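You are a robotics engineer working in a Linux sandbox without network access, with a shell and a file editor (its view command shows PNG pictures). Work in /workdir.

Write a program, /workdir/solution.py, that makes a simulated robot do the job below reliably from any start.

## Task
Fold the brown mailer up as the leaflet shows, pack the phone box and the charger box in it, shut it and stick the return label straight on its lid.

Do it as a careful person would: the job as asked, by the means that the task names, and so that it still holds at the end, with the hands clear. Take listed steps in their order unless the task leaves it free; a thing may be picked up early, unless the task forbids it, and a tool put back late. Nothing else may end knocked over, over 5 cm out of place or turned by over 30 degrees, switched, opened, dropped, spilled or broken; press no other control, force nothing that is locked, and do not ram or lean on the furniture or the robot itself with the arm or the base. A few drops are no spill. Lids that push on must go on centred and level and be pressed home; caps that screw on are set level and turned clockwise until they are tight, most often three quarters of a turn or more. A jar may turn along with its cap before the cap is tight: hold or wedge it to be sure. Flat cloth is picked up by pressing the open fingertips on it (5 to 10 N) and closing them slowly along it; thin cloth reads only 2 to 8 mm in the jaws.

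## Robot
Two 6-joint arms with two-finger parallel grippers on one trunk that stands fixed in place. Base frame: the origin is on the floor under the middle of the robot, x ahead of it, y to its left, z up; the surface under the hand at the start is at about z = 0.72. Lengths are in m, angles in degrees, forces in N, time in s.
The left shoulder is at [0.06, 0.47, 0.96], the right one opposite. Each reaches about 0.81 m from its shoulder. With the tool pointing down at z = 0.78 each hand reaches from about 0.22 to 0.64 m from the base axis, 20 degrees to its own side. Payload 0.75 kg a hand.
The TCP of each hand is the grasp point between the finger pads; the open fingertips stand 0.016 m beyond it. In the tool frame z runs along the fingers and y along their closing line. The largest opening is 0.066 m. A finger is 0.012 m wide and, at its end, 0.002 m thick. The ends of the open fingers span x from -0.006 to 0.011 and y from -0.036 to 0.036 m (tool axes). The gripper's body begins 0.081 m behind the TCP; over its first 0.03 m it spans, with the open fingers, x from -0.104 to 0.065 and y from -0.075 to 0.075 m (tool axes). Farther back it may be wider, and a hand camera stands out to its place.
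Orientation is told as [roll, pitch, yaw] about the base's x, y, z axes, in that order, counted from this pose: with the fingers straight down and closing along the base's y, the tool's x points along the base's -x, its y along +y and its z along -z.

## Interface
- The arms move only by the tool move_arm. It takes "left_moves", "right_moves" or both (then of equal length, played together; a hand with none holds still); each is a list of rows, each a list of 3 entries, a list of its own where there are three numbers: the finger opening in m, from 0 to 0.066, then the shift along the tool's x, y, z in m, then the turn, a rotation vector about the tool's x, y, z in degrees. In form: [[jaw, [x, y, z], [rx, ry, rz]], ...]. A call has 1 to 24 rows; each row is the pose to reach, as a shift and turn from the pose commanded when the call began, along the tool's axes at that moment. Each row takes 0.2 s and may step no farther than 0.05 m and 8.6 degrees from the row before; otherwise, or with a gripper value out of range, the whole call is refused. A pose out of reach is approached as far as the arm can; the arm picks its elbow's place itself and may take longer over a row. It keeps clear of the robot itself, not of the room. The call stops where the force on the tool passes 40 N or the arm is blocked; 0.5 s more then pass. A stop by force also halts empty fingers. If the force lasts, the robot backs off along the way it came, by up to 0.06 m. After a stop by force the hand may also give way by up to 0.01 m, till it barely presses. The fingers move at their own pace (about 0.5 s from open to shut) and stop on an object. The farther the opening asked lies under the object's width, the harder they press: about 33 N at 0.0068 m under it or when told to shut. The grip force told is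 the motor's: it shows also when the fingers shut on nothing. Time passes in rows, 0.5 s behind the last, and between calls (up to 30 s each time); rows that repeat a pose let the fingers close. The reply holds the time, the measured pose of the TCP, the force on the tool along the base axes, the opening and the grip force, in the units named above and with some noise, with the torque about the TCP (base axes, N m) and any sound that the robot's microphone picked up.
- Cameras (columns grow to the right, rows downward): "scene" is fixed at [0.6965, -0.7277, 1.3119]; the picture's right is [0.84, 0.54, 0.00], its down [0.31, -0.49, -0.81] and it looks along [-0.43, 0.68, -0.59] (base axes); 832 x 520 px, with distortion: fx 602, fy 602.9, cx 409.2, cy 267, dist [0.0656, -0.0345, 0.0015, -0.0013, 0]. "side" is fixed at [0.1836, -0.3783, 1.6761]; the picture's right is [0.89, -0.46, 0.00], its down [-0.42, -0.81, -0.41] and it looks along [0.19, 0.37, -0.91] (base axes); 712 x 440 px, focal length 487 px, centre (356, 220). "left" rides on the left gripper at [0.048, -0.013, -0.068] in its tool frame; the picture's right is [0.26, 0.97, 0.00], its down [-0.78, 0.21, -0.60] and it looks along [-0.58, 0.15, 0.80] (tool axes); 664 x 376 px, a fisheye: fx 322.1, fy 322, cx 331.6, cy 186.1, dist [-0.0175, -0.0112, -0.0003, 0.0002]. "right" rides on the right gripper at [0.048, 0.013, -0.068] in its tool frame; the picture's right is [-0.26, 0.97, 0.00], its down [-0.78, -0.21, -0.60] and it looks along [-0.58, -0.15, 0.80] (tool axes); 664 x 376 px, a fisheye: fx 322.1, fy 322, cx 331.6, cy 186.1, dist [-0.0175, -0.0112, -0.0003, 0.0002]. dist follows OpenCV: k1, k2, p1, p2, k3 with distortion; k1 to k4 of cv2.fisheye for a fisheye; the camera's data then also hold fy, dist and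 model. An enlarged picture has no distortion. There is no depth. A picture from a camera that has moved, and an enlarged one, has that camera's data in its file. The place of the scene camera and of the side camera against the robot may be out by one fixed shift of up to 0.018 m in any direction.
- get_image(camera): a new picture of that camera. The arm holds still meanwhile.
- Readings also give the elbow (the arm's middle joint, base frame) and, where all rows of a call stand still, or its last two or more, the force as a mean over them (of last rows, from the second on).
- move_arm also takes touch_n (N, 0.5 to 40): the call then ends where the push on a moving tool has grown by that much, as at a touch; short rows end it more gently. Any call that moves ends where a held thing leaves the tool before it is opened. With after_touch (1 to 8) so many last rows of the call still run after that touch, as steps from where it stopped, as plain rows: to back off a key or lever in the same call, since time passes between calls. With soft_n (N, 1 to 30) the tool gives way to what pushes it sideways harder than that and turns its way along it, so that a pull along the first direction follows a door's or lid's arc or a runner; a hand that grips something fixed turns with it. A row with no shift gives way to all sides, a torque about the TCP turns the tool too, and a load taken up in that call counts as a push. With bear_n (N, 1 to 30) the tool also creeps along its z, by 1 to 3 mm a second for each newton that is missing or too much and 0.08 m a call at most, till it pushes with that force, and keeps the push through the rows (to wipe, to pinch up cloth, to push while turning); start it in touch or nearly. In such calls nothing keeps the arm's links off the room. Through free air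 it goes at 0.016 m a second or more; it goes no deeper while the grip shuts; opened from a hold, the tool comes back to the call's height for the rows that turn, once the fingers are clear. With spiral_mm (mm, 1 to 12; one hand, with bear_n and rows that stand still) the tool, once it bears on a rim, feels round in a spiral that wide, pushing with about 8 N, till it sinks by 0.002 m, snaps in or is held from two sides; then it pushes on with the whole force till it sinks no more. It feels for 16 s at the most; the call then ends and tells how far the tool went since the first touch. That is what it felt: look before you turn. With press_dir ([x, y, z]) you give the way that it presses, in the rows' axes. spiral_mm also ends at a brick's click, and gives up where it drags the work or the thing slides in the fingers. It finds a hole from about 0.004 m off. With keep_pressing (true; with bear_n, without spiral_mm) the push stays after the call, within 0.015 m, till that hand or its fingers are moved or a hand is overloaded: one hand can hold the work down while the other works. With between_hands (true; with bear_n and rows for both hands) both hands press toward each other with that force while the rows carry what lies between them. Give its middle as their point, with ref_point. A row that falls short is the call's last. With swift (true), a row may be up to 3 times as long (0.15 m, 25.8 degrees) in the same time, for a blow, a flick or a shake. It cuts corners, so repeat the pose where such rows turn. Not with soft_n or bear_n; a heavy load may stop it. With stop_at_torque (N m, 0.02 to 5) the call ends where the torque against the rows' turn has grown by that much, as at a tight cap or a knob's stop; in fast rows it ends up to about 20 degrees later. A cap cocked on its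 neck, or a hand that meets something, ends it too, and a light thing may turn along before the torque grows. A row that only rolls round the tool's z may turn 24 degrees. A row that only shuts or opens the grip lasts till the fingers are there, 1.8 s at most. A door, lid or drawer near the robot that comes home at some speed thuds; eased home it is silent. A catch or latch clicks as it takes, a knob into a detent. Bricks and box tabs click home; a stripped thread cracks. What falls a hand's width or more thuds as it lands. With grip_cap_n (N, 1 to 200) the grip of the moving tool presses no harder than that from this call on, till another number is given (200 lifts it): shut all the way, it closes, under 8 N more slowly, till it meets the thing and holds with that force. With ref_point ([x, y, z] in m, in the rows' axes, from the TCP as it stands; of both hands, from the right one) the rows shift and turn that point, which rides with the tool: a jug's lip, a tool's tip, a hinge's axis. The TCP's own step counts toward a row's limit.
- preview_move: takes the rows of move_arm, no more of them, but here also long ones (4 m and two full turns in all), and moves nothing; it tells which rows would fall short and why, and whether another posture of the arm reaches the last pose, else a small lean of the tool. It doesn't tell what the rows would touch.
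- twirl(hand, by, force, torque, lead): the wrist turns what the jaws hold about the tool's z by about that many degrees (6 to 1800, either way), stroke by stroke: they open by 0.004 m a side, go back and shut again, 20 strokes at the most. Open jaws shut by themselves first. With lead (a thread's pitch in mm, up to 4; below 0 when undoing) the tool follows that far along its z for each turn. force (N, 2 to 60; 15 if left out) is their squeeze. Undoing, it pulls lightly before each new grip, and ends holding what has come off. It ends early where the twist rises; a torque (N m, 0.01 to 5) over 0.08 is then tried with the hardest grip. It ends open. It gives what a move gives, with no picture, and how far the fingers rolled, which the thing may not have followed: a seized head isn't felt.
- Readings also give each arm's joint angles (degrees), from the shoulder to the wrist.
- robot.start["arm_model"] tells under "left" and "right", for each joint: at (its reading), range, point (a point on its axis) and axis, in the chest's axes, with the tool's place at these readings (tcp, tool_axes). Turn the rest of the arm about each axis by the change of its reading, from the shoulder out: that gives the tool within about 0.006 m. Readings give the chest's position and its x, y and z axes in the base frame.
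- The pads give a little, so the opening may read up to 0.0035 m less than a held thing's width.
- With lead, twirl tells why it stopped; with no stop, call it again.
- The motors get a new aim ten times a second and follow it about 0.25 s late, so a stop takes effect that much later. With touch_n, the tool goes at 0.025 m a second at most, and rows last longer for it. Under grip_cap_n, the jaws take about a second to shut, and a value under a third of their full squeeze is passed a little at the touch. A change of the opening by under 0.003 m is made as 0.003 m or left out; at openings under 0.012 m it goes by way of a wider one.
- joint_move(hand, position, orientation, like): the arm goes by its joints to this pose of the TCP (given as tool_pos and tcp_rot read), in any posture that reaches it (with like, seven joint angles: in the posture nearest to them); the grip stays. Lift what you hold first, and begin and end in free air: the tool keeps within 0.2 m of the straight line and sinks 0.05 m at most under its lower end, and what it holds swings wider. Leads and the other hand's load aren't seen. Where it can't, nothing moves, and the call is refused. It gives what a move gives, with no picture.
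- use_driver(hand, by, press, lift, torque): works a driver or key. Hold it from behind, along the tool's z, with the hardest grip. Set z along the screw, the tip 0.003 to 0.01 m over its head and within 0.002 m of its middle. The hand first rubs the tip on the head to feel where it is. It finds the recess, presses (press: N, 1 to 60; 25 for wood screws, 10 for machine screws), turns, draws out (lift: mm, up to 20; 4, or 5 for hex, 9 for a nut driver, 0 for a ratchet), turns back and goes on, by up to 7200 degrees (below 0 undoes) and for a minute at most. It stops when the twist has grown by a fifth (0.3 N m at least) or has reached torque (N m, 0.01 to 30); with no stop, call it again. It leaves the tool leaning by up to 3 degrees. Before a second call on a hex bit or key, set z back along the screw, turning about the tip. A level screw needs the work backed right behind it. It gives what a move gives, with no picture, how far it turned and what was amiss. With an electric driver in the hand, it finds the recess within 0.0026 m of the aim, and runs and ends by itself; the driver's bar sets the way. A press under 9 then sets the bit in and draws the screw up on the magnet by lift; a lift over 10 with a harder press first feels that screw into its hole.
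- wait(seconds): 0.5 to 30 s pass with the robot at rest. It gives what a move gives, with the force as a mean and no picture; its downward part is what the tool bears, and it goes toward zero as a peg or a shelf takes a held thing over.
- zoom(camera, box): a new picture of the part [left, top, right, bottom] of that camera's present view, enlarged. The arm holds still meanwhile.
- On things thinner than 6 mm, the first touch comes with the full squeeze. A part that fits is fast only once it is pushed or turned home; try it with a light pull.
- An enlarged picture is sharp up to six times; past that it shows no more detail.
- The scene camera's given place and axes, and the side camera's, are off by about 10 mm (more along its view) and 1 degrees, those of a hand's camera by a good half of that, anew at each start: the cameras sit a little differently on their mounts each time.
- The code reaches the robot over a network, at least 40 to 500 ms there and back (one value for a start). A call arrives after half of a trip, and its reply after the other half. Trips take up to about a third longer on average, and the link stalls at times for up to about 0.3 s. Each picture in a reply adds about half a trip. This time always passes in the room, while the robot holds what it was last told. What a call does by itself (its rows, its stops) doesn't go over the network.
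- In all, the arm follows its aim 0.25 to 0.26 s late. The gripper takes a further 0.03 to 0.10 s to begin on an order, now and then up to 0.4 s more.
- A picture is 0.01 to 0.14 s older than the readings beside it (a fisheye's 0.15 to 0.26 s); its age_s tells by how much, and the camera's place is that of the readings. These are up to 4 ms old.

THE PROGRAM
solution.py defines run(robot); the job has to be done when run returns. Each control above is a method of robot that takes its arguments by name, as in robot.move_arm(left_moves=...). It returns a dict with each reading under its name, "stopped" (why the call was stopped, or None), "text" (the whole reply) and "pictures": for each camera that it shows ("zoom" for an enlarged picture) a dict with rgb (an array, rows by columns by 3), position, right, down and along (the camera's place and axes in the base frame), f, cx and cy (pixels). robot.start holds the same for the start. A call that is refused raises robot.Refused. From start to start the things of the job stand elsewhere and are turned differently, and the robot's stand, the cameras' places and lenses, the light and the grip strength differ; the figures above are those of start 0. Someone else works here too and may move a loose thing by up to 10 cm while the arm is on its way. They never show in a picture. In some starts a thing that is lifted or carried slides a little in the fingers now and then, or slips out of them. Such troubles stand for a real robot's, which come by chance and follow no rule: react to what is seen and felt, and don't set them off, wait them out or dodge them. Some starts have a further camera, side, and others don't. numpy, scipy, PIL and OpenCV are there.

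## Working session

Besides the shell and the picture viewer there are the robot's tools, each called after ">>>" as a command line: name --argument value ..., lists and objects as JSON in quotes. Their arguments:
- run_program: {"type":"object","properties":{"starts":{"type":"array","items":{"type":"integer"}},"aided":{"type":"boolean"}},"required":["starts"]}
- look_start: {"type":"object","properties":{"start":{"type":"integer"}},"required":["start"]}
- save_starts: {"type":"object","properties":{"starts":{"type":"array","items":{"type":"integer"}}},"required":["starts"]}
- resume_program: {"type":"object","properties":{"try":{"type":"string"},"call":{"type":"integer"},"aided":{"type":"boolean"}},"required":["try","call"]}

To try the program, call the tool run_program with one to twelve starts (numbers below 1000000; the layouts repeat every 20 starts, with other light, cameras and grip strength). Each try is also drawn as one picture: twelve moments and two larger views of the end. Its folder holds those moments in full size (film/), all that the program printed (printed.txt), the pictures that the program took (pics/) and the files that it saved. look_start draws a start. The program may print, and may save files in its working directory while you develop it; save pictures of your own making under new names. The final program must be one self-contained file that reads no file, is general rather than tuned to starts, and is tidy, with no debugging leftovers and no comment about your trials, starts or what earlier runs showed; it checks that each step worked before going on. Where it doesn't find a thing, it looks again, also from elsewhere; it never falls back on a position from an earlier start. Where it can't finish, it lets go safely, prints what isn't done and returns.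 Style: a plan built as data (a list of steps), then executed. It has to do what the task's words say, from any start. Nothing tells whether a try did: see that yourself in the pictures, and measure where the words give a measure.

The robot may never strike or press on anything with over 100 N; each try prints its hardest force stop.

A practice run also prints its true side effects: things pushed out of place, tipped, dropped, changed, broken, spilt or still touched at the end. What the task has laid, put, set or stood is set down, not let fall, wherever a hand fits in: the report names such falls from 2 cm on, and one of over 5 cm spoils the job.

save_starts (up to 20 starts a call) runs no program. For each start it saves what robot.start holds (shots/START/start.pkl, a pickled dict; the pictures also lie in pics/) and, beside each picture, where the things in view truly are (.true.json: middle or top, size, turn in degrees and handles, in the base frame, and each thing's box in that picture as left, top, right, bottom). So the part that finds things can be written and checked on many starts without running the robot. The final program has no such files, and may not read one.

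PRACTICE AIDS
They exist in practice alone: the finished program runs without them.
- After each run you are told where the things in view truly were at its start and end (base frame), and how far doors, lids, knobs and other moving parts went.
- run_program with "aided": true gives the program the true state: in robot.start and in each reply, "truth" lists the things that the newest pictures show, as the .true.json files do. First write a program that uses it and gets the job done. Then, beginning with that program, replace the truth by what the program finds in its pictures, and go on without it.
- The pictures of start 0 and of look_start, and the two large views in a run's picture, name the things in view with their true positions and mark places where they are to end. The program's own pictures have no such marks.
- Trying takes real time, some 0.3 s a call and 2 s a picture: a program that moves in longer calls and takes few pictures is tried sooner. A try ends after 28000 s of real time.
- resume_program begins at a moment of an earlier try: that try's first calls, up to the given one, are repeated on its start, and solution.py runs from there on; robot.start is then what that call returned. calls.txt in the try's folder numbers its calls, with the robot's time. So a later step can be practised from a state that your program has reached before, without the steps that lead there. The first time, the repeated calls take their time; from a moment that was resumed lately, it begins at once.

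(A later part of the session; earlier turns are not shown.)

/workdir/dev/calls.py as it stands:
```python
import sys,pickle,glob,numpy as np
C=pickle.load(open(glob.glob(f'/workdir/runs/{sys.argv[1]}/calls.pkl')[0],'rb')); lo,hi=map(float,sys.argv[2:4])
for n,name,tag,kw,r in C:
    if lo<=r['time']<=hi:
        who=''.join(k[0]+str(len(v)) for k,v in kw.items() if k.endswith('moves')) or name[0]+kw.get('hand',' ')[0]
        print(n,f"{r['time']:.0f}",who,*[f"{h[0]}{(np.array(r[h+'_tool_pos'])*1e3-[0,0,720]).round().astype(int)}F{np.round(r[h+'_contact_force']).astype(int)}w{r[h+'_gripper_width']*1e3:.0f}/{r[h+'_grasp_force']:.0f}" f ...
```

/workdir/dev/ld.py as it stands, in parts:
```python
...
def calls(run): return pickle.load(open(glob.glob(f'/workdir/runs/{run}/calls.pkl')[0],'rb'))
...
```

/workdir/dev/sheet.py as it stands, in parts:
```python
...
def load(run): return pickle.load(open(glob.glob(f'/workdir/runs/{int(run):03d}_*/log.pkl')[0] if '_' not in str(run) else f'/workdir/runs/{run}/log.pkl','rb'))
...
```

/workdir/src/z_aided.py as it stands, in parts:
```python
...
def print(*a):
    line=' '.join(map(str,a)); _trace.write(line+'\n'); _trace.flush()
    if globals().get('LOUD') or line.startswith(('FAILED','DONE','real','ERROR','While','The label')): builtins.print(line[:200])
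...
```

```bash
cd /workdir/runs; for s in 13 10 17; do echo "== $s"; cut -c1-170 084_start$s/trace.txt; done
```

```text
== 13
0 find the mailer @1
  blank [ 0.254  0.076 -0.105] 0.50
  misses [0.6 0.3 0.4 0.4 0.3 0.4 0.4 0.5 0.4 0.4 0.4 2.4 1.  0.5 0.3 0.4]
  misses [0.5 0.3 0.4 0.4 0.3 0.3 0.4 0.5 0.4 0.4 0.4 2.3 1.  0.5 0.3 0.4]
    seen charger [0.412 0.34 ] -155.0
    seen phone [0.562 0.285] 37.0
  95s #18  | moved [ 0 -1] 0 
1 find the boxes and the label @61
    seen label [ 0.364 -0.235] -3.0
2 raise the front wall @69
  plan 33 opt0 [0.325 0.04 ] -12 tow=2 gap 22 margin 6 lee 17 things 4
    ground 120s left 2.8
  156s #22  | moved [-3  6] -2 
  plan 4 opt0 [0.323 0.047] -14 tow=None gap 32 margin 7 lee 16 things 4
  183s #24 front_earL=16 | moved [ 2 -1] 1 
  272s #26 front=86 front_earL=0 front_earR=-12 | moved [1 0] 0 
3 raise the back wall @144
  plan 60 opt0 [0.325 0.06 ] -12 tow=0 gap 8 margin 6 lee 10 things 4
  303s #28  | moved [3 2] 0 
  plan 38 opt0 [0.329 0.061] -12 tow=None gap 8 margin 2 lee 10 things 4
  329s #30 back_earL=16 | moved [ 1 -2] 1 
  423s #32 back=85 back_earL=0 back_earR=-4 | moved [-3  2] 1 
4 loosen the left side @204
  plan 6 opt0 [0.327 0.061] -11 tow=None gap 28 margin 28 lee 24 things 4
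   ! 442 row 4 (left hand): the held thing left the tool
  450s #34 innerL=8 | moved [ 1 -2] 0 
5 loosen the right side @220
  plan 47 opt0 [0.365 0.08 ] -12 tow=0 gap 22 margin 7 lee 6 things 4
  484s #36 front=82 back=81 | moved [2 2] 0 
  plan 23 opt0 [0.367 0.082] -12 tow=None gap 22 margin 9 lee 6 things 4
  516s #38 innerR=13 | moved [3 4] -1 
6 fold the right ears in @262
  plan 116 opt0 [0.355 0.14 ] 12 tow=0 gap 24 margin 25 lee 6 things 4
  plan 55 opt0 [0.38 0.15] 4 tow=0 gap 22 margin 57 lee 8 things 3
  plan 116 opt0 [0.355 0.14 ] 12 tow=0 gap 24 margin 25 lee 6 things 3
    seen charger [0.406 0.37 ] -16.0
  550s #40  | moved [ 1 -2] 0 
  plan 38 opt0 [0.356 0.138] 12 tow=None gap 18 margin 27 lee 6 things 4
   ! 600 row 18 (right hand): the held thing left the tool
  622s #42 front=87 front_earR=95 back_earR=82 | moved [4 1] 3 
7 fold the left ears in @318
  plan 33 opt0 [0.355 0.06 ] 0 tow=0 gap 22 margin 30 lee 10 things 4
  653s #44  | moved [2 1] 0 
  plan 10 opt0 [0.357 0.061] 0 tow=None gap 19 margin 32 lee 10 things 4
  721s #46 front_earL=88 back_earL=88 | moved [2 0] -1 
8 roll the left side over @372
  plan 12 opt0 [0.359 0.061] -1 tow=None gap 18 margin 40 lee 10 things 4
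   ! 785 heard: click, click
  806s #48 back=88 front_earL=14 outerL=90 topL=84 innerL=100 | moved [0 1] 0  front_earL!90
  838s #50 topL=100 innerL=84 | moved [-1  1] 0  topL!90 front_earL!90
9 roll the right side over @431
  plan 172 opt0 [0.445 0.02 ] 24 tow=0 gap 8 margin 0 lee -0 things 4
  plan 172 opt0 [0.445 0.02 ] 24 tow=0 gap 8 margin 0 lee -0 things 3
  plan 202 opt0 [0.445 0.01 ] 24 tow=0 gap 2 margin 0 lee -0 things 3
    search (misfit 0.016)
  879s #52 tuck=4 front_earL=90 topL=90 innerL=90 innerR=17 | moved [-19   4] -17 m1.6
  plan 135 opt0 [0.435 0.03 ] 24 tow=0 gap 2 margin 10 lee 0 things 4
  plan 135 opt0 [0.435 0.03 ] 24 tow=0 gap 2 margin 10 lee 0 things 3
  plan 135 opt0 [0.435 0.03 ] 24 tow=0 gap 2 margin 10 lee 0 things 3
  921s #54  | moved [0 2] 0 
  plan 83 opt0 [0.435 0.032] 24 tow=None gap 2 margin 11 lee 0 things 4
  plan 83 opt0 [0.435 0.032] 24 tow=None gap 2 margin 11 lee 0 things 3
  plan 83 opt0 [0.435 0.032] 24 tow=None gap 2 margin 11 lee 0 things 3
    settle 951s [1.9] [3.5]
   ! 980 row 8 (right hand):  at 40 N 
While trying to roll the right side over: stopped in row 8 (right hand): the force on the tool passed its limit at 40 N (the readings are from after the stop); the comman
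    at [('roll_side', 1855), ('work', 1748), ('perform', 442)] call 498 t 981 #56
    search (misfit 0.081)
  1023s #60 tuck=-19 wingL=5 back_earR=90 wingR=4 outerR=52 topR=24 innerR=8 | moved [ 34 131] 9  tuck!-1
ERROR TypeError('slice indices must be integers or None or have an __index__ method') [('run', 2171), ('carry_out', 2028), ('roll_side', 1853), ('side_stroke', 1169)]
settles [2.  2.6 1. ]
real 614
== 10
0 find the mailer @1
  blank [ 0.282  0.08  -0.628] 0.50
  misses [0.8 0.5 0.8 0.5 0.6 0.7 1.  0.3 3.1 1.4 2.3 4.  8.1 1.3 1.9 1.8]
  misses [0.4 0.4 0.2 0.3 0.2 0.6 0.6 0.4 0.4 0.3 0.5 0.5 0.2 0.3 0.4 0.3]
    seen charger [0.591 0.11 ] 73.0
    seen phone [0.588 0.255] 97.0
  85s #18  | moved [0 0] 0 
1 find the boxes and the label @61
    seen label [ 0.442 -0.276] -18.0
2 raise the front wall @66
  plan 33 opt0 [0.32 0.03] -16 tow=0 gap 22 margin 8 lee 15 things 4
  131s #21  | moved [-7  5] -2 
  plan 7 opt0 [0.315 0.037] -18 tow=None gap 22 margin 5 lee 15 things 4
  159s #23 front_earL=12 | moved [3 1] 2 
  246s #25 front=88 front_earL=0 front_earR=-14 | moved [ 1 -1] 0 
3 raise the back wall @144
  plan 36 opt0 [0.32 0.02] -8 tow=0 gap 22 margin 5 lee 7 things 4
  276s #27  | moved [-2  0] 0 
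  plan 13 opt0 [0.319 0.021] -8 tow=None gap 22 margin 3 lee 7 things 4
  300s #29 back_earL=15 | moved [ 0 -2] 1 
  396s #31 back=85 back_earL=-9 back_earR=-9 | moved [-6  3] 2 
4 loosen the left side @216
  plan 7 opt0 [0.313 0.022] -6 tow=None gap 87 margin 6 lee 24 things 4
   ! 412 row 4 (left hand): the held thing left the tool
  419s #33 innerL=10 | moved [ 3 -2] 1 
5 loosen the right side @232
  plan 29 opt0 [ 0.345 -0.04 ] -4 tow=0 gap 24 margin 15 lee 24 things 4
  452s #35  | moved [-1  1] -1 
  plan 2 opt0 [ 0.345 -0.039] -5 tow=None gap 28 margin 12 lee 24 things 4
  475s #37 innerR=16 | moved [3 3] -1 
6 fold the right ears in @271
  plan 50 opt0 [0.38 0.09] 12 tow=0 gap 22 margin 31 lee 7 things 4
  506s #39  | moved [0 0] -1 
  plan 32 opt0 [0.38 0.09] 11 tow=None gap 15 margin 34 lee 7 things 4
  573s #41 back_earL=-4 front_earR=91 back_earR=80 | moved [2 1] 1 
7 fold the left ears in @329
  plan 25 opt0 [0.381 0.092] 13 tow=None gap 99 margin 4 lee 5 things 4
   ! 617 left hand out of reach: row 2 (row 2: the arm would meet the robot's body; short by 0.003 m and 0.0 degrees)
  638s #43 front_earL=89 back_earL=90 | moved [1 1] 0 
8 roll the left side over @366
  plan 28 opt0 [0.382 0.093] 13 tow=None gap 99 margin 3 lee 5 things 4
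   ! 660 left hand out of reach: row 1 (row 1: the arm would meet the robot's body; short by 0.006 m and 1.0 degrees)
   ! 661 left hand out of reach: row 1 (row 1: the arm would meet the robot's body; short by 0.004 m and 1.0 degrees)
   ! 662 left hand out of reach: row 1 (row 1: the arm would meet the robot's body; short by 0.005 m and 1.0 degrees)
   ! 663 left hand out of reach: row 1 (row 1: the arm would meet the robot's body; short by 0.007 m and 1.0 degrees)
   ! 694 heard: click, click
  713s #45 outerL=90 topL=70 innerL=-4 | moved [3 2] 0  topL!82 innerL!98
While trying to roll the left side over: the inner wall has not stayed down
    at [('roll_side', 1858)] call 403 t 713 #47
  722s #49 front_earL=101 back_earL=101 topL=89 innerL=90 | moved [0 0] 0  topL!82 innerL!98 back_earL!90 front_earL!90
  748s #51  | moved [-2  3] -1  back_earL!90 front_earL!90
  772s #53  | moved [0 0] 0  back_earL!90 front_earL!90
9 roll the right side over @446
  plan 33 opt0 [ 0.36 -0.02] -8 tow=0 gap 22 margin 7 lee 8 things 4
  801s #55 front_earL=90 back_earL=90 | moved [-1  1] 0 
  plan 3 opt0 [ 0.359 -0.019] -8 tow=None gap 28 margin 6 lee 8 things 4
   ! 857 heard: click, click
  877s #57 back=90 front_earR=84 back_earR=84 outerR=92 topR=88 innerR=100 | moved [ 2 -1] 0 
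  903s #59  | moved [0 0] 0  innerR!92
10 pack the phone box @521
  908s #61 front_earR=90 back_earR=90 innerR=90 | moved [-1  0] 0 
  plan 27 opt0 [0.39 0.  ] 0 tow=0 gap 99 margin 14 lee 7 things 4
  938s #63  | moved [-1 -2] 0 
  plan 0 opt0 [ 0.39  -0.002] 0 tow=None gap 98 margin 14 lee 8 things 4
    grasp 0 [ 0.  0. -1.] 58
  986s #66  | moved [-3  1] 0 
    in box: phone 0.85 [ 9. -5.] 90.2
11 pack the charger box @586
  991s #68  | moved [0 0] 0 
    in box: charger 0.48 [ 7. -4.] -85.7
    slide charger [0.589 0.11 ] [-0.058  0.039]
  plan 31 opt0 [ 0.375 -0.01 ] 12 tow=0 gap 99 margin 160 lee 99 things 3
    settle 1010s [5.1] [2.6]
  1030s #71  | moved [0 2] 0 
  plan 4 opt0 [ 0.375 -0.008] 12 tow=None gap 99 margin 161 lee 99 things 3
    seen charger [0.529 0.144] -108.0
    slid, off by [-6. -3.]
  plan 14 opt0 [ 0.375 -0.008] 12 tow=None gap 93 margin 3 lee 12 things 3
    grasp 0 [ 0.  0. -1.] 40
  1101s #75  | moved [5 0] 0 
    in box: charger 0.76 [-6.  0.] 102.3
12 fold the wings in @673
  plan 4 opt0 [ 0.379 -0.008] 12 tow=None gap 91 margin 7 lee 14 things 2
  1176s #77 lid=70 wingL=81 wingR=87 | moved [-2 -1] 1  wingL!88
13 crease the tuck flap @712
  plan 26 opt0 [0.39 0.  ] 0 tow=0 gap 99 margin 63 lee 18 things 2
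  1214s #79  | moved [-1  3] -1  wingL!88
  plan 1 opt0 [0.39  0.003] -1 tow=None gap 99 margin 66 lee 18 things 2
  1271s #81 lid=47 tuck=59 wingL=88 | moved [2 0] -1 
14 tuck the flap in @766
  1313s #83 lid=79 tuck=92 | moved [-1 -1] 1 
15 shut the lid @793
  1334s #85 lid=92 tuck=88 | moved [0 0] 0 
16 stick the label on @807
  1338s #87  | moved [0 0] 0 
    in box: stuck label 0.34 [-83. -28.] -105.7
    skew None
  plan 0 opt0 [0.389 0.001] -1 tow=None gap 99 margin 12 lee 15 things 2
    hold [0. 0. 0.] [-1.6  2.3 -2.8]
  1413s #91  | moved [-1 -2] -1 
    in box: stuck label 0.87 [  1. -21.] -179.7
    skew 2.3597174827760057
  1447s #93  | moved [0 0] 0 
    in box: stuck label 0.87 [  0. -22.] 180.0
    skew 2.0999999999999943
DONE @ 884
settles [2.6 2.5 0.9]
real 842
== 17
0 find the mailer @1
  blank [ 0.302 -0.068  0.628] 0.70
  misses [0.5 0.3 0.4 0.2 0.3 0.2 0.2 0.7 0.3 0.4 0.3 0.1 0.3 0.5 0.3]
  misses [0.5 0.4 0.2 0.3 0.1 0.3 0.2 0.3 0.7 0.3 0.5 0.3 0.1 0.4 0.5 0.3]
    seen phone [0.498 0.194] -15.0
    seen charger [0.371 0.24 ] 18.0
  81s #18  | moved [0 0] 0 m1.0
1 find the boxes and the label @61
    seen label [ 0.378 -0.334] 23.0
2 raise the front wall @72
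  plan 43 opt0 [ 0.33 -0.04] -4 tow=0 gap 22 margin 4 lee 14 things 4
  136s #23  | moved [ 3 -4] 22 
  plan 67 opt0 [ 0.325 -0.05 ] -12 tow=5 gap 23 margin 6 lee 10 things 4
  175s #25  | moved [7 8] 22 
  plan 91 opt0 [ 0.335 -0.03 ] 0 tow=0 gap 22 margin 2 lee 14 things 4
  plan 87 opt0 [0.335 0.   ] 0 tow=0 gap 23 margin 2 lee 19 things 3
  plan 87 opt0 [ 0.325 -0.02 ] -12 tow=0 gap 22 margin 6 lee 12 things 3
  218s #27  | moved [-2 -5] 3 
  plan 66 opt0 [ 0.333 -0.035] 3 tow=None gap 12 margin -0 lee 13 things 4
   ! 225 left hand out of reach: row 1 (row 1: the arm would meet the robot's body; short by 0.004 m and 1.0 degrees)
   ! 233 left hand out of reach: row 1 (row 1: the arm would meet the robot's body; short by 0.004 m and 2.0 degrees)
   ! 234 left hand out of reach: row 1 (row 1: the arm would meet the robot's body; short by 0.003 m and 6.0 degrees)
   ! 235 left hand out of reach: row 1 (row 1: the arm would meet the robot's body; short by 0.002 m and 4.0 degrees)
   ! 235 left hand out of reach: row 1 (row 1: the arm would meet the robot's body; short by 0.002 m and 4.0 degrees)
   ! 236 left hand out of reach: row 1 (row 1: the arm would meet the robot's body; short by 0.002 m and 4.0 degrees)
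   ! 237 left hand out of reach: row 1 (row 1: the arm would meet the robot's body; short by 0.002 m and 4.0 degrees)
   ! 238 left hand out of reach: row 1 (row 1: the arm would meet the robot's body; short by 0.002 m and 4.0 degrees)
   ! 238 left hand out of reach: row 1 (row 1: the arm would meet the robot's body; short by 0.002 m and 4.0 degrees)
   ! 239 left hand out of reach: row 1 (row 1: the arm would meet the robot's body; short by 0.002 m and 4.0 degrees)
   ! 240 left hand out of reach: row 1 (row 1: the arm would meet the robot's body; short by 0.002 m and 4.0 degrees)
   ! 241 left hand out of reach: row 1 (row 1: the arm would meet the robot's body; short by 0.002 m and 4.0 degrees)
   ! 242 left hand out of reach: row 1 (row 1: the arm would meet the robot's body; short by 0.002 m and 4.0 degrees)
While trying to raise the front wall: an arm is kept from its way
    at [('raise_wall', 1824), ('work', 1748), ('perform', 442)] call 183 t 242 #29
  251s #31  | moved [ 0 -1] 0 
  plan 40 opt0 [ 0.335 -0.03 ] 0 tow=0 gap 22 margin 2 lee 14 things 4
  286s #33  | moved [-3 -5] 1 
  plan 41 opt0 [ 0.332 -0.035] 1 tow=None gap 13 margin 2 lee 13 things 4
  312s #35 front_earL=12 | moved [ 2 -2] 1 
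  394s #37 front=88 front_earL=0 front_earR=-14 | moved [-2 -1] 0 
3 raise the back wall @266
  plan 355 opt0 [ 0.31 -0.01] -4 tow=0 gap -8 margin -2 lee 1 things 4
  plan 56 opt1 [0.315 0.02 ] 0 tow=0 gap 12 margin 7 lee 9 things 3
    slide charger [0.368 0.25 ] [-0.15 -0.01]
    seen charger [0.221 0.228] -162.0
    slid, off by [  6. -14.]
  430s #41  | moved [0 0] 0 
  plan 56 opt1 [0.315 0.02 ] 0 tow=0 gap 12 margin 7 lee 9 things 4
  454s #43  | moved [0 1] -1 
  plan 28 opt1 [0.315 0.021] -1 tow=None gap 12 margin 6 lee 9 things 4
  478s #45 back_earL=17 | moved [ 1 -2] 1 
   ! 499 row 5 (left hand): the held thing left the tool
  566s #47 back=87 back_earL=-2 back_earR=-11 | moved [2 6] -1 
4 loosen the left side @352
  plan 13 opt0 [0.318 0.025] -1 tow=None gap 25 margin 3 lee 21 things 4
  589s #49 innerL=10 | moved [ 2 -1] 1 
5 loosen the right side @369
  plan 15 opt0 [0.32  0.023] 0 tow=None gap 25 margin 5 lee 20 things 4
  612s #51 innerR=13 | moved [0 1] 0 
6 fold the right ears in @385
  plan 45 opt0 [0.375 0.07 ] 12 tow=0 gap 22 margin 35 lee 7 things 4
  639s #53  | moved [0 0] 0 
  plan 17 opt0 [0.375 0.071] 12 tow=None gap 22 margin 35 lee 7 things 4
  703s #55 front_earR=89 back_earR=83 | moved [2 1] 1 
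7 fold the left ears in @442
  plan 41 opt0 [0.345 0.02 ] 4 tow=0 gap 18 margin 5 lee 8 things 4
  731s #57  | moved [1 1] 0 
  plan 12 opt0 [0.346 0.022] 4 tow=None gap 18 margin 6 lee 8 things 4
   ! 766 left hand out of reach: row 7 (row 7: the arm would meet the robot's body; short by 0.023 m and 0.0 degrees)
   ! 767 left hand out of reach: row 1 (row 1: the arm would meet the robot's body; short by 0.023 m and 1.0 degrees)
  787s #59 front_earL=89 back_earL=85 | moved [ 0 -1] -1 
8 roll the left side over @495
  plan 2 opt0 [0.346 0.021] 3 tow=None gap 34 margin 19 lee 8 things 4
   ! 836 heard: click, click
  854s #61 front_earL=85 outerL=92 topL=83 innerL=96 | moved [1 3] 0 
  881s #63 innerL=92 | moved [-1  4] 0 
9 roll the right side over @547
  plan 46 opt0 [0.36 0.07] -8 tow=0 gap 22 margin 7 lee 6 things 4
  909s #65 front_earL=90 back_earL=90 topL=90 | moved [-2  0] 0 
  plan 25 opt0 [0.358 0.071] -8 tow=None gap 26 margin 4 lee 6 things 4
   ! 960 heard: click, click
  979s #67 front_earR=85 outerR=92 topR=98 innerR=89 | moved [ 1 -2] 0  topR!84
  1006s #69 back_earR=88 innerR=84 | moved [ 0 -1] 0  topR!90
10 pack the phone box @623
  1012s #71 front_earR=90 topR=90 innerR=90 | moved [-1  0] 0 
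  plan 33 opt0 [ 0.38 -0.01] 12 tow=0 gap 94 margin 8 lee 10 things 4
  1034s #73  | moved [-1 -1] 0 
  plan 4 opt0 [ 0.379 -0.011] 12 tow=None gap 94 margin 7 lee 10 things 4
    grasp 0 [ 0.  0. -1.] 58
  1078s #76  | moved [-1  2] 0 
    in box: phone 0.81 [9. 1.] -78.0
11 pack the charger box @676
  1082s #78  | moved [0 0] 0 
    in box: charger 0.52 [2. 6.] -77.4
    slide charger [0.217 0.237] [0.083 0.   ]
    seen charger [0.222 0.225] -163.0
  plan 4 opt0 [ 0.378 -0.008] 12 tow=None gap 99 margin 157 lee 99 things 3
    seen charger [0.305 0.225] -163.0
    slid, off by [  2. -16.]
  plan 4 opt0 [ 0.378 -0.008] 12 tow=None gap 99 margin 6 lee 11 things 3
    grasp 0 [ 0.  0. -1.] 40
  1158s #83  | moved [ 5 -1] 0 
    in box: charger 0.78 [-5.  2.] -85.7
12 fold the wings in @735
  plan 4 opt0 [ 0.383 -0.008] 12 tow=None gap 99 margin 11 lee 12 things 2
  1235s #85 lid=68 wingL=87 wingR=90 | moved [1 2] 1 
13 crease the tuck flap @778
  plan 8 opt0 [ 0.383 -0.006] 13 tow=None gap 99 margin 5 lee 10 things 2
  1292s #87 lid=45 tuck=58 | moved [3 2] -1 
14 tuck the flap in @807
   ! 1316 row 15 (left hand): the held thing left the tool
  1341s #89 lid=80 tuck=94 | moved [ 4 -3] -3 
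15 shut the lid @841
  1362s #91 lid=92 tuck=80 | moved [0 1] 0 
16 stick the label on @855
  1366s #93  | moved [0 0] 0 
    in box: stuck label 0.36 [-83. -15.] -65.1
    skew None
  plan 3 opt0 [ 0.389 -0.004] 9 tow=None gap 63 margin 32 lee 14 things 2
While trying to stick the label on: the right arm finds no way to a pose
    at [('stick_label', 2012), ('lay_label', 2008), ('perform', 442)] call 875 t 1389 #96
  1396s #98  | moved [0 0] 0 
  1399s #100  | moved [-1  0] 0 
    in box: stuck label 0.35 [-82. -13.] -65.6
    skew None
While trying to stick the label on: the label is not to be seen
    at [('stick_label', 2012), ('lay_label', 2000), ('find', 1685)] call 912 t 1427 #109
  1431s #111  | moved [0 0] 0 
  1434s #113  | moved [0 0] 0 
    in box: stuck label 0.33 [-78. -14.] -62.8
    skew None
While trying to stick the label on: the label is not to be seen
    at [('stick_label', 2012), ('lay_label', 2000), ('find', 1685)] call 948 t 1461 #122
  1466s #124  | moved [0 0] 0 
FAILED stick the label on
settles [2.  1.9 0.9]
real 900
```

```bash
cd /workdir; diff dev/src_081/f_strokes.py src/f_strokes.py | head -150; python3 dev/calls.py 084_start18 784 856
```

```text
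35c35
< HOLD_BASE = Way((-12, 25, 3.2), lean(-4, 22, 200))
---
> HOLD_BASE = Way((-12, 27, 3.2), lean(-4, 24, 200))
83,84c83,84
< def tow_by_notches(*slopes):
<     """Slide the flat blank with a fingertip in each notch between the back ears and the wings."""
---
> def tow_by_pressing(u, v, *slopes):
>     """Slide the flat blank under the fingertips of both hands."""
87,91c87,90
<         mouth = Way((122, 123, 0), lean(0, slope, 270))
<         deep = mouth.but((-5.5, -21, 1.2), push=(0, 0, -1))
<         enter += press(mouth, 3, who) + move('go', mouth.but((0, 0, 1.2), push=deep.push), deep, who=who, step=4, hold=1)
<         part += release(deep.but((1, 4, 2)), who)
<     return enter + move('tow', who=BOTH, squeeze=3, down=1.5, step=4, turn=1.5) + part
---
>         way = Way((u, v, CARD), lean(0, slope, 270))
>         enter += press(way, 7, who)
>         part += release(way, who)
>     return enter + move('tow', who=BOTH, step=5, turn=1.5) + part
122c121,122
<     return [(tow_by_notches(*slopes), 1) for slopes in ((6, 6), (0, 18), (18, 0), (18, 18))]
---
>     return [(tow_by_pressing(*point, *slopes), 1) for point in ((85, 120), (30, 125), (170, 110))
>             for slopes in ((8, 8), (0, 22), (22, 0), (22, 22))]
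204a205,206
>              'again': ((138, 80, 50, 66, 0, 0), (88, 88, 50, 66, 0, 0), (66, 85, 45, 66, 0, 0), (53, 77, 40, 62, 0, 0),
>                        (57, 61, 30, 50, 0, 2), (62, 50, 20, 42, 0, 3)),
210,217c212,213
< def side_stroke():
<     """Lift a side from underneath, roll its inner wall over, and squeeze and draw it into the slots."""
<     u, R = -28, lean(8, 45, 180)
<     under = [Way((u, v, z), R, 50, -1) for v, z in ((232, 4.5), (226, 2.5), (206, 4))]
<     lift = [Way((u, 98 + r * np.cos(rad(a)), r * np.sin(rad(a))), R, 50, -1)
<             for a, r in ((15, 105), (35, 103), (55, 102), (75, 100), (95, 97), (112, 92), (122, 88))]
<     over, crease, down = ([Way((u, v, z), lean(9, slope, 180), jaw, 1, push=(0, out, -force))
<                            for v, z, slope, jaw, out, force in keys] for keys in ROLL_KEYS.values())
---
> def side_stroke(creased=False):
>     """Raise a side, roll its inner wall over, and squeeze and draw it into the slots.
218a215,216
>     A flat side is lifted from underneath. One that is creased already is pushed upright by the outer finger.
>     """
221a220,232
>     u, R = -28, lean(8, 45, 180)
>     over, again, crease, down = ([Way((u, v, z), lean(9, slope, 180), jaw, 1, push=(0, out, -force))
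>                                   for v, z, slope, jaw, out, force in keys] for keys in ROLL_KEYS.values())
>     if creased:
>         stroke = reach(again[0].but((0, 0, 45)), again[0], flip=True) + move('go', *again[1:], step=7, turn=4, hold=1)
>     else:
>         under = [Way((u, v, z), R, 50, -1) for v, z in ((232, 4.5), (226, 2.5), (206, 4))]
>         lift = [Way((u, 98 + r * np.cos(rad(a)), r * np.sin(rad(a))), R, 50, -1)
>                 for a, r in ((15, 105), (35, 103), (55, 102), (75, 100), (95, 97), (112, 92), (122, 88))]
>         stroke = (reach(under[0].but((0, 0, 60)), under[0], flip=True) + move('go', *under[1:], step=5)
>                   + move('go', *lift, step=15, hold=1) + move('go', *lift[-2:2:-1], step=20)
>                   + move('go', lift[3].but(back=50), over[0].but(back=10), over[0], hold=1)
>                   + move('go', *over[1:], step=10) + move('go', *crease, step=5, hold=1) + move('dwell', seconds=10))
223,228c234,236
<     return (reach(under[0].but((0, 0, 60)), under[0], flip=True) + move('go', *under[1:], step=5)
<             + move('go', *lift, step=15, hold=1) + move('go', *lift[-2:2:-1], step=20)
<             + move('go', lift[3].but(back=50), over[0].but(back=10), over[0], hold=1) + move('go', *over[1:], step=10)
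<             + move('go', *crease, step=5, hold=1) + move('dwell', seconds=10)
<             + move('go', *down, step=6, hold=1) + move('go', squeeze(1, 23, -4), step=4, hold=3)
<             + move('rock', squeeze(-2, 24, -2, 24), squeeze(-2, 25, -3), squeeze(7, 25, -3), squeeze(1, 24, -2), width=9.6)
---
>     rocking = squeeze(-2, 24, -2, 24), squeeze(-2, 25, -3), squeeze(7, 25, -3), squeeze(1, 24, -2)
>     return (stroke + move('go', *down[creased:], step=6, hold=1) + move('go', squeeze(1, 23, -4), step=4, hold=3)
>             + move('rock', *rocking, width=9.6)
257,264c265,272
< def draw_stroke(slope, distance=70):
<     """Press on a box and draw it nearer, in a frame under its middle that points away from the shoulder."""
<     way = Way((0, 0, 18), lean(-slope))
<     bearing = way.but(push=(0, 0, -4))
<     return (move('turn', way.but((-60, 0, 120)), flip=False) + move('go', way.but((0, 0, 12)), step=15, hold=1)
<             + move('settle') + move('go', way, bearing, step=4, hold=1)
<             + move('go', way.but((-distance, 0, 0), push=bearing.push), step=6, hold=1)
<             + move('go', way.but((-distance, 0, 12)), way.but((-distance, 0, 120)), step=12) + move('relax'))
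---
> def slide_stroke(slope, shift):
>     """Press on a box and slide it by a shift, in a frame under its middle."""
>     start = Way((0, 0, 18), lean(slope))
>     end, above = start.but(shift), (50 * np.sin(rad(slope)), 0, 120)
>     return (move('turn', start.but(above), flip=False) + move('go', start.but((0, 0, 12)), step=15, hold=1)
>             + move('settle') + move('go', start, start.but(push=(0, 0, -5)), step=4, hold=1)
>             + move('go', end.but(push=(0, 0, -5)), step=6, hold=1)
>             + move('go', end, end.but((0, 0, 12)), end.but(above), step=12) + move('relax'))
372,373c380,382
< def label_grip(p, turn, slope, jaw):
<     """The label's near end, at p, between fingers that lie one above the other.
---
> # How the label is held: the hand's turn from the label's axis, and where the fingertips lie on it.
> Hold = namedtuple('Hold', 'turn u v')
> LABEL_END = 31                              # u and v count from this far before the label's middle
375,378c384,389
<     The hand is turned from the label's axis by turn, and then holds it nearer to that side.
<     """
<     R = ry(rad(slope)) @ rx(rad(max(0, turn - 60) / 3)) @ tool((-np.cos(rad(turn)), np.sin(rad(turn)), 0), -UP)
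<     return Way(np.add(p, (0, turn / 4.5, 0)), R, jaw)
---
> 
> def label_grip(p, slope, hold, jaw):
>     """The label's near end, at p, between fingers that lie one above the other."""
>     R = ry(rad(slope)) @ rx(rad(max(0, hold.turn - 60) / 3))
>     wrist = -np.cos(rad(hold.turn)), np.sin(rad(hold.turn)), 0
>     return Way(p + R @ (hold.u, hold.v, 0), R @ tool(wrist, -UP), jaw)
386c397
< def peel_stroke(turn, slope, flip):
---
> def peel_stroke(hold, slope, flip):
388,389c399,400
<     way = label_grip((-31, 0, 74), turn, slope, 28)
<     before = aside(way, 26).but((0, 0, 4))
---
>     way = label_grip((-LABEL_END, 0, 74.5 + 10 * np.tan(rad(slope))), slope, hold, 28)
>     before = aside(way, 26)
392c403,410
<             + move('go', way.but((0, 0, 25), jaw=0), step=5) + move('go', way.but((0, 0, 95), jaw=0), step=15))
---
>             + move('go', way.but((0, 0, 25), jaw=0), step=5) + move('go', way.but((0, 0, 90), jaw=0), step=15))
> 
> 
> def show_stroke(hold, flip, v=22):
>     """Hold the label over the lid, and bring the other hand's camera to face it."""
>     way, viewer = label_grip((-15, v, 136), 38, hold, 0), Way((70, -v + 5, 165), lean(-6, 22, 180), 66)
>     return (move('turn', way.but((0, 0, 25)), flip=flip) + move('go', way, step=12, hold=1) + move('settle')
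>             + move('turn', viewer.but((-30, 150, 0)), who=OTHER, flip=False) + move('go', viewer, who=OTHER, hold=1))
395c413
< def stick_stroke(turn, flip, v=22):
---
> def stick_stroke(hold, v=22):
397c415
<     ways = [label_grip((u, v, 61 + max(z, turn / 4.5)), turn, slope, 0) for u, z, slope in (
---
>     ways = [label_grip((u, v, 61 + max(z, hold.turn / 4.5)), slope, hold, 0) for u, z, slope in (
400c418,419
<     return (move('turn', ways[0].but((0, 0, 25)), flip=flip) + move('go', *ways[:2], step=12, hold=1) + move('settle')
---
>     return (move('go', Way((40, 150, 165), lean(-6, 22, 180), 66), who=OTHER)
>             + move('go', *ways[:2], step=12, hold=1) + move('settle')
488 787 l1 l[331 257 182]F[-3  2  0]w50/0 r[ 363 -248  184]F[-2 -2  1]w66/0 
489 790 jl l[302 213 153]F[1 0 3]w50/0 r[ 363 -248  184]F[-2 -3 -1]w66/0 
490 791 r1 l[301 213 153]F[0 0 0]w50/0 r[ 363 -242  184]F[-4 -4 -1]w0/26 
491 793 jr l[301 213 152]F[0 0 1]w50/0 r[ 341 -194  154]F[ 4  3 -1]w0/26 
492 796 r12 l[301 214 152]F[0 0 2]w50/0 r[335 -29  24]F[-3 -4  2]w0/26 
493 797 r2 l[300 214 152]F[ 0 -1  1]w50/0 r[335 -28  18]F[-2 -4  3]w0/26 
494 798 r3 l[300 214 152]F[0 0 1]w50/0 r[335 -28  17]F[-1 -4 10]w0/25 
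495 800 r5 l[300 214 152]F[-2  0  2]w50/0 r[335 -28  17]F[ 1  1 19]w0/25 
496 802 l7 l[298 230  36]F[-2  0  2]w50/0 r[335 -28  17]F[ 1  1 20]w0/26 
497 803 l2 l[295 230  37]F[ 2  0 -5]w50/0 r[335 -28  17]F[ 1  0 20]w0/26 
498 805 l7 l[296 207  34]F[-2  4  3]w50/1 r[335 -28  17]F[ 1 -1 20]w0/26 
499 810 l19 l[304  56 102]F[-3  4  4]w50/0 r[335 -28  17]F[ 1  0 21]w0/26 
500 811 l5 l[298 125 124]F[ 3 -2 -3]w50/0 r[335 -28  17]F[ 0 -1 22]w0/26 
501 813 l8 l[290 210  59]F[-2  2  2]w53/0 r[335 -28  17]F[ 0  0 21]w0/25 
502 816 l10 l[295 133  66]F[-2  4  4]w53/0 r[335 -28  17]F[ 1  1 21]w0/25 
503 818 l5 l[299 124  54]F[ 1 -2  5]w44/2 r[335 -28  17]F[-1  0 21]w0/26 
504 828 w  l[298 125  53]F[ 2 -2  4]w44/2 r[334 -28  17]F[ 1  1 22]w0/26 
505 832 l11 l[308 116  38]F[-4  3  1]w25/1 r[334 -28  17]F[ 1  1 22]w0/26 
506 833 l4 l[307 114  39]F[ 5 -6  0]w8/33 r[334 -28  17]F[ 1  2 20]w0/25 
507 835 l7 l[308 113  32]F[-2  2 11]w9/9 r[334 -28  17]F[ 1  1 21]w0/26 
508 836 l3 l[307 115  26]F[0 1 2]w13/1 r[334 -28  17]F[ 1  1 22]w0/26 
509 838 l5 l[303 114  33]F[ 3 -5 -4]w37/0 r[334 -28  17]F[ 1  1 21]w0/26 
510 841 l13 l[302 216 154]F[ 3 -2 -2]w36/0 r[334 -28  17]F[ 1  0 21]w0/26 
511 843 r7 l[301 216 154]F[ 3 -2 -3]w36/0 r[334 -28  30]F[ 3  3 -2]w0/26 
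512 846 r9 l[301 216 154]F[ 3 -1 -2]w36/0 r[ 338 -194  161]F[ 3  4 -1]w0/26 
513 847 l1 l[301 217 154]F[-1  0 -2]w66/0 r[ 338 -195  161]F[ 3  4 -2]w0/26 
514 850 jl l[335 260 178]F[ 1  1 -4]w66/0 r[ 337 -195  161]F[3 3 0]w0/25 
515 852 r1 l[334 259 179]F[ 0  0 -3]w66/0 r[ 338 -196  161]F[1 1 1]w66/0 
516 854 jr l[334 259 179]F[ 0  0 -2]w66/0 r[ 359 -249  184]F[-4 -3  0]w66/0 
517 855 w  l[334 258 179]F[ 2 -1 -2]w66/0 r[ 359 -249  184]F[-3 -3 -1]w66/0 
```

```bash
cd /workdir; cat > dev/rolls.py <<'E'
import sys,pickle,glob,numpy as np
for f in sorted(sum((glob.glob(f'/workdir/runs/{p}*/calls.pkl') for p in sys.argv[1:]),[])):
    C=pickle.load(open(f,'rb'))
    for i,(n,name,tag,kw,r) in enumerate(C):
        if tag.startswith('roll') and name=='wait' and kw['seconds']==10:
            h=tag.split()[2]; out=''
            for n2,nm,tg,k2,r2 in C[i+1:i+22]:
                if h+'_moves' not in k2: continue
                out+=f" z{r2[h+'_tool_pos'][2]*1e3-736:.0f}F{r2[h+'_contact_force'][2]:.0f}w{r2[h+'_gripper_width']*1e3:.1f}/{r2[h+'_grasp_force']:.0f}"+('*CLICK*' if 'click' in str(r2.get('heard')) else '')+('STOP' if r2['stopped'] else '')
                if r2[h+'_gripper_width']>0.033: break
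            print(f.split('/')[3],h[0],out)
E
python3 dev/rolls.py 07[4-9] 08
```

```text
074_start13 l  z26F1w27.6/3 z28F-1w8.4/22 z19F12w8.9/10*CLICK* z19F-1w11.8/0 z18F-2w36.0/0
074_start13 r  z23F1w26.4/2 z24F0w15.8/22 z26F2w24.0/1 z27F-0w16.1/22 z27F4w9.6/22 z27F7w8.6/22*CLICK* z14F12w9.1/10 z2F1w12.7/1 z11F-3w35.8/0
074_start2 l  z30F-1w27.0/2 z32F0w8.3/33 z23F11w9.0/10*CLICK* z23F0w12.7/0 z22F-3w35.7/0
074_start2 r  z32F1w27.2/2 z34F2w8.3/33 z25F12w9.0/10*CLICK* z25F-0w12.0/0 z22F-3w36.2/0
074_start6 l  z24F-1w26.8/3 z26F-0w8.3/33 z18F14w9.1/10*CLICK* z9F3w12.2/1 z16F-3w35.6/0
074_start6 r  z30F-1w26.8/3 z33F-2w8.3/33 z23F12w9.1/9*CLICK* z17F3w12.5/1 z22F-3w36.4/0
074_start9 l  z25F0w26.8/4 z28F-0w8.2/33 z20F14w9.0/10*CLICK* z12F3w12.4/1 z17F-3w36.4/0
074_start9 r  z32F2w26.2/1STOP z34F-1w26.0/1 z38F0w4.8/33 z38F18w5.4/11 z36F17w14.0/5 z33F-3w35.6/0
074_start9 r  z31F0w26.0/2 z33F-0w11.8/33 z34F2w23.8/0 z34F-0w15.2/33 z36F4w9.2/33 z35F8w8.4/33 z25F14w9.0/9*CLICK* z12F1w12.4/1 z21F-3w36.2/0
076_start3 l  z25F1w26.5/2 z27F0w8.3/27 z18F10w9.1/10*CLICK* z13F2w12.5/1 z18F-3w36.1/0
076_start3 r  z32F1w26.8/3 z34F1w13.5/27 z33F2w24.7/0 z34F2w8.3/27 z34F3w9.4/27 z34F7w8.3/27 z21F11w9.1/9*CLICK* z12F3w12.5/1 z19F-3w36.4/0
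076_start5 l  z23F1w26.6/1 z24F-1w8.1/33 z18F13w9.2/10 z10F2w12.6/1 z15F-2w36.3/0
076_start5 r  z31F1w26.6/1 z33F-1w8.1/33 z24F13w9.2/10*CLICK* z24F0w11.8/0 z22F-2w35.5/0
081_start1 l  z28F-0w27.1/3 z30F2w8.3/30 z19F9w9.2/8*CLICK* z13F3w12.6/2 z18F-3w35.4/0
081_start1 r  z35F0w26.5/2 z37F-0w12.0/30 z34F2w23.9/0*CLICK* z35F-1w8.5/30 z34F0w9.4/30 z34F2w8.5/30 z26F13w9.0/10 z26F0w12.4/0 z24F-2w35.9/0
081_start17 l  z24F0w27.3/3 z25F-3w8.1/33 z17F14w9.0/10*CLICK* z11F2w12.5/1 z16F-2w36.0/0
081_start17 r  z28F0w26.7/1 z30F0w8.1/32 z20F12w9.0/10*CLICK* z11F3w12.5/2 z18F-2w36.2/0
081_start18 l  z25F0w26.2/3 z26F2w8.0/32 z16F11w9.1/9*CLICK* z9F3w12.3/2 z14F-3w35.7/0
081_start18 r  z28F0w26.9/3 z30F2w8.4/33 z18F10w9.1/9*CLICK* z17F-0w11.9/0 z18F-3w36.0/0
081_start2 l  z32F2w26.0/2 z35F1w8.3/33 z24F11w9.0/10*CLICK* z16F3w12.0/1 z23F-3w36.0/0
081_start2 r  z33F0w27.0/2 z36F2w8.3/33 z23F12w9.0/9*CLICK* z14F3w13.5/1 z22F-3w36.2/0
081_start3 l  z25F1w25.7/1 z27F2w8.3/27STOP z32F-3w20.8/2 z144F-2w20.3/0 z146F-2w65.8/0
081_start3 l  z51F1w47.1/0STOP
081_start3 l  z52F1w46.3/1STOP
081_start3 l  z49F-1w36.1/1STOP
081_start6 l  z23F0w26.5/4 z26F1w8.3/33 z16F14w9.1/9*CLICK* z8F1w12.5/2 z14F-4w36.4/0
081_start6 r  z28F-0w26.8/3 z30F-0w8.3/33 z20F11w9.1/8*CLICK* z13F2w12.2/1 z20F-2w35.6/0
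084_start1 l  z52F3w40.7/0STOP
084_start10 l  z24F1w26.5/2 z26F1w8.3/32 z16F12w9.2/9*CLICK* z11F3w12.4/1 z18F-3w35.7/0
084_start10 r  z25F1w26.0/3 z27F2w8.3/32 z18F10w9.0/8*CLICK* z11F2w13.3/0 z18F-2w36.3/0
084_start13 l  z27F1w26.9/3 z29F-1w15.6/22 z27F1w24.7/1 z29F2w8.4/22 z28F0w9.6/22 z28F5w8.4/22 z18F10w8.9/10*CLICK* z18F-1w11.8/0 z19F-4w36.2/0
084_start13 r  z52F4w33.1/0STOP
084_start17 l  z26F-0w27.0/3 z28F1w8.4/33 z19F12w9.0/10*CLICK* z12F3w12.5/1 z18F-3w36.2/0
084_start17 r  z29F0w26.4/2 z30F3w8.4/33 z20F12w9.0/9*CLICK* z12F3w12.5/2 z17F-3w36.0/0
084_start18 l  z22F1w25.2/1 z23F-0w8.0/33 z16F11w8.8/9 z10F2w13.3/1 z17F-4w36.7/0
084_start3 l  z24F1w25.5/1 z25F-0w8.3/27 z18F10w8.8/9 z12F2w12.2/1 z18F-3w36.7/1
085_start2 l  z32F3w26.0/1STOP z32F-1w25.7/1 z42F-4w25.7/0 z153F-2w25.5/0 z156F-2w65.5/0
```

```bash
cd /workdir; python3 dev/calls.py 084_start1 655 680; python3 dev/calls.py 084_start13 945 1000 | cut -c1-150
```

```text
384 657 l19 l[360  87 101]F[-3  3  4]w50/0 r[386  11  22]F[ 0  3 23]w0/24 
385 658 l5 l[345 158 122]F[ 3 -2 -2]w50/0 r[386  11  22]F[ 1  2 23]w0/23 
386 660 l8 l[325 243  55]F[-3  1  3]w53/0 r[386  11  22]F[ 1  2 22]w0/23 
387 663 l10 l[340 164  66]F[-3  2  3]w53/0 r[386  11  22]F[ 1  2 22]w0/24 
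388 665 l5 l[349 154  66]F[-10  11  28]w44/0 r[386  11  22]F[ 2  3 19]w0/23 
389 675 w  l[349 154  66]F[-6  9 24]w44/0 r[386  10  22]F[ 0  1 23]w0/24 
390 676 l11 l[351 150  68]F[0 0 3]w41/0 r[387  10  22]F[ 0 -1  3]w0/24 row 4 (left hand): the force on th
391 678 r5 l[351 150  68]F[1 0 3]w41/0 r[387  10  22]F[-2  0 11]w0/23 
392 679 w  l[351 150  68]F[0 1 4]w41/0 r[387  10  22]F[-2  0 12]w0/24 
484 945 r2 l[403  45  20]F[ 5 -5 15]w0/17 r[ 502 -192   23]F[-4 -2  2]w50/0 
485 946 r2 l[403  45  20]F[ 5 -5 15]w0/17 r[ 498 -191   23]F[ 2  0 -3]w50/0 
486 947 r2 l[403  45  20]F[ 5 -6 16]w0/17 r[ 502 -190   25]F[-4 -2 -1]w50/0 
487 948 r2 l[402  45  20]F[ 6 -6 15]w0/17 r[ 500 -191   22]F[ 8  3 -3]w50/0 
488 950 r2 l[402  45  20]F[ 6 -5 16]w0/17 r[ 498 -190   24]F[-6 -2  2]w50/0 
489 951 r2 l[402  45  20]F[ 5 -5 16]w0/18 r[ 501 -189   27]F[-8 -2  3]w50/0 
490 953 r7 l[402  45  20]F[ 5 -5 16]w0/17 r[ 490 -167   24]F[ 7  2 -4]w51/0 
491 958 r19 l[402  45  20]F[ 4 -5 16]w0/17 r[436 -27  98]F[-6 -8  3]w50/0 
492 960 r5 l[402  45  20]F[ 4 -3 16]w0/17 r[460 -92 115]F[ 8  4 -2]w51/0 
493 962 r8 l[402  45  20]F[ 4 -4 16]w0/17 r[ 486 -172   48]F[-3 -1  1]w54/0 
494 965 r10 l[402  45  20]F[ 4 -4 17]w0/17 r[ 459 -101   58]F[-3 -3  0]w53/0 
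495 967 r5 l[402  45  20]F[ 3 -4 18]w0/17 r[465 -98  60]F[-10 -12  21]w44/0 
496 977 w  l[402  46  20]F[ 3 -2 17]w0/17 r[466 -98  60]F[-6 -9 18]w44/0 
497 980 r11 l[405  50  21]F[-1  2  5]w0/18 r[472 -84  68]F[5 3 4]w33/0 row 8 (right hand): the force on t
498 981 l5 l[404  49  21]F[ 3 -2 13]w0/17 r[473 -84  67]F[6 5 2]w33/0 
499 983 w  l[404  49  21]F[ 3 -2 14]w0/17 r[473 -84  67]F[7 4 1]w33/0 
502 985 r3 l[404  49  21]F[ 3  0 14]w0/17 r[473 -86  67]F[ 6  6 -8]w30/0 
503 987 r7 l[406  43  38]F[-7  9 35]w0/18 r[476 -90 116]F[ 10  10 -23]w30/0 
504 989 r5 l[406  42  37]F[ 0  2 22]w0/17 r[476 -91 112]F[ 8  6 -8]w30/0 
505 990 r3 l[406  42  36]F[-1  3 25]w0/17 r[475 -91 111]F[  8   7 -11]w30/0 
506 993 l7 l[410  38  48]F[ 0  0 -2]w0/18 r[477 -90 122]F[ 3  3 -2]w30/0 
507 995 l9 l[398  59 166]F[ 0  0 -3]w0/17 r[477 -90 123]F[ 4  3 -3]w30/0 
508 997 l1 l[398  59 169]F[ 1  0 -3]w66/0 r[477 -90 123]F[ 3  2 -2]w30/0 
509 998 jl l[391 263 181]F[ 5 -3 -2]w66/0 r[478 -90 124]F[ 3  2 -2]w30/0 
510 1000 r1 l[390 263 181]F[ 4 -2 -1]w66/0 r[480 -89 127]F[-7 -7  0]w66/0 
```

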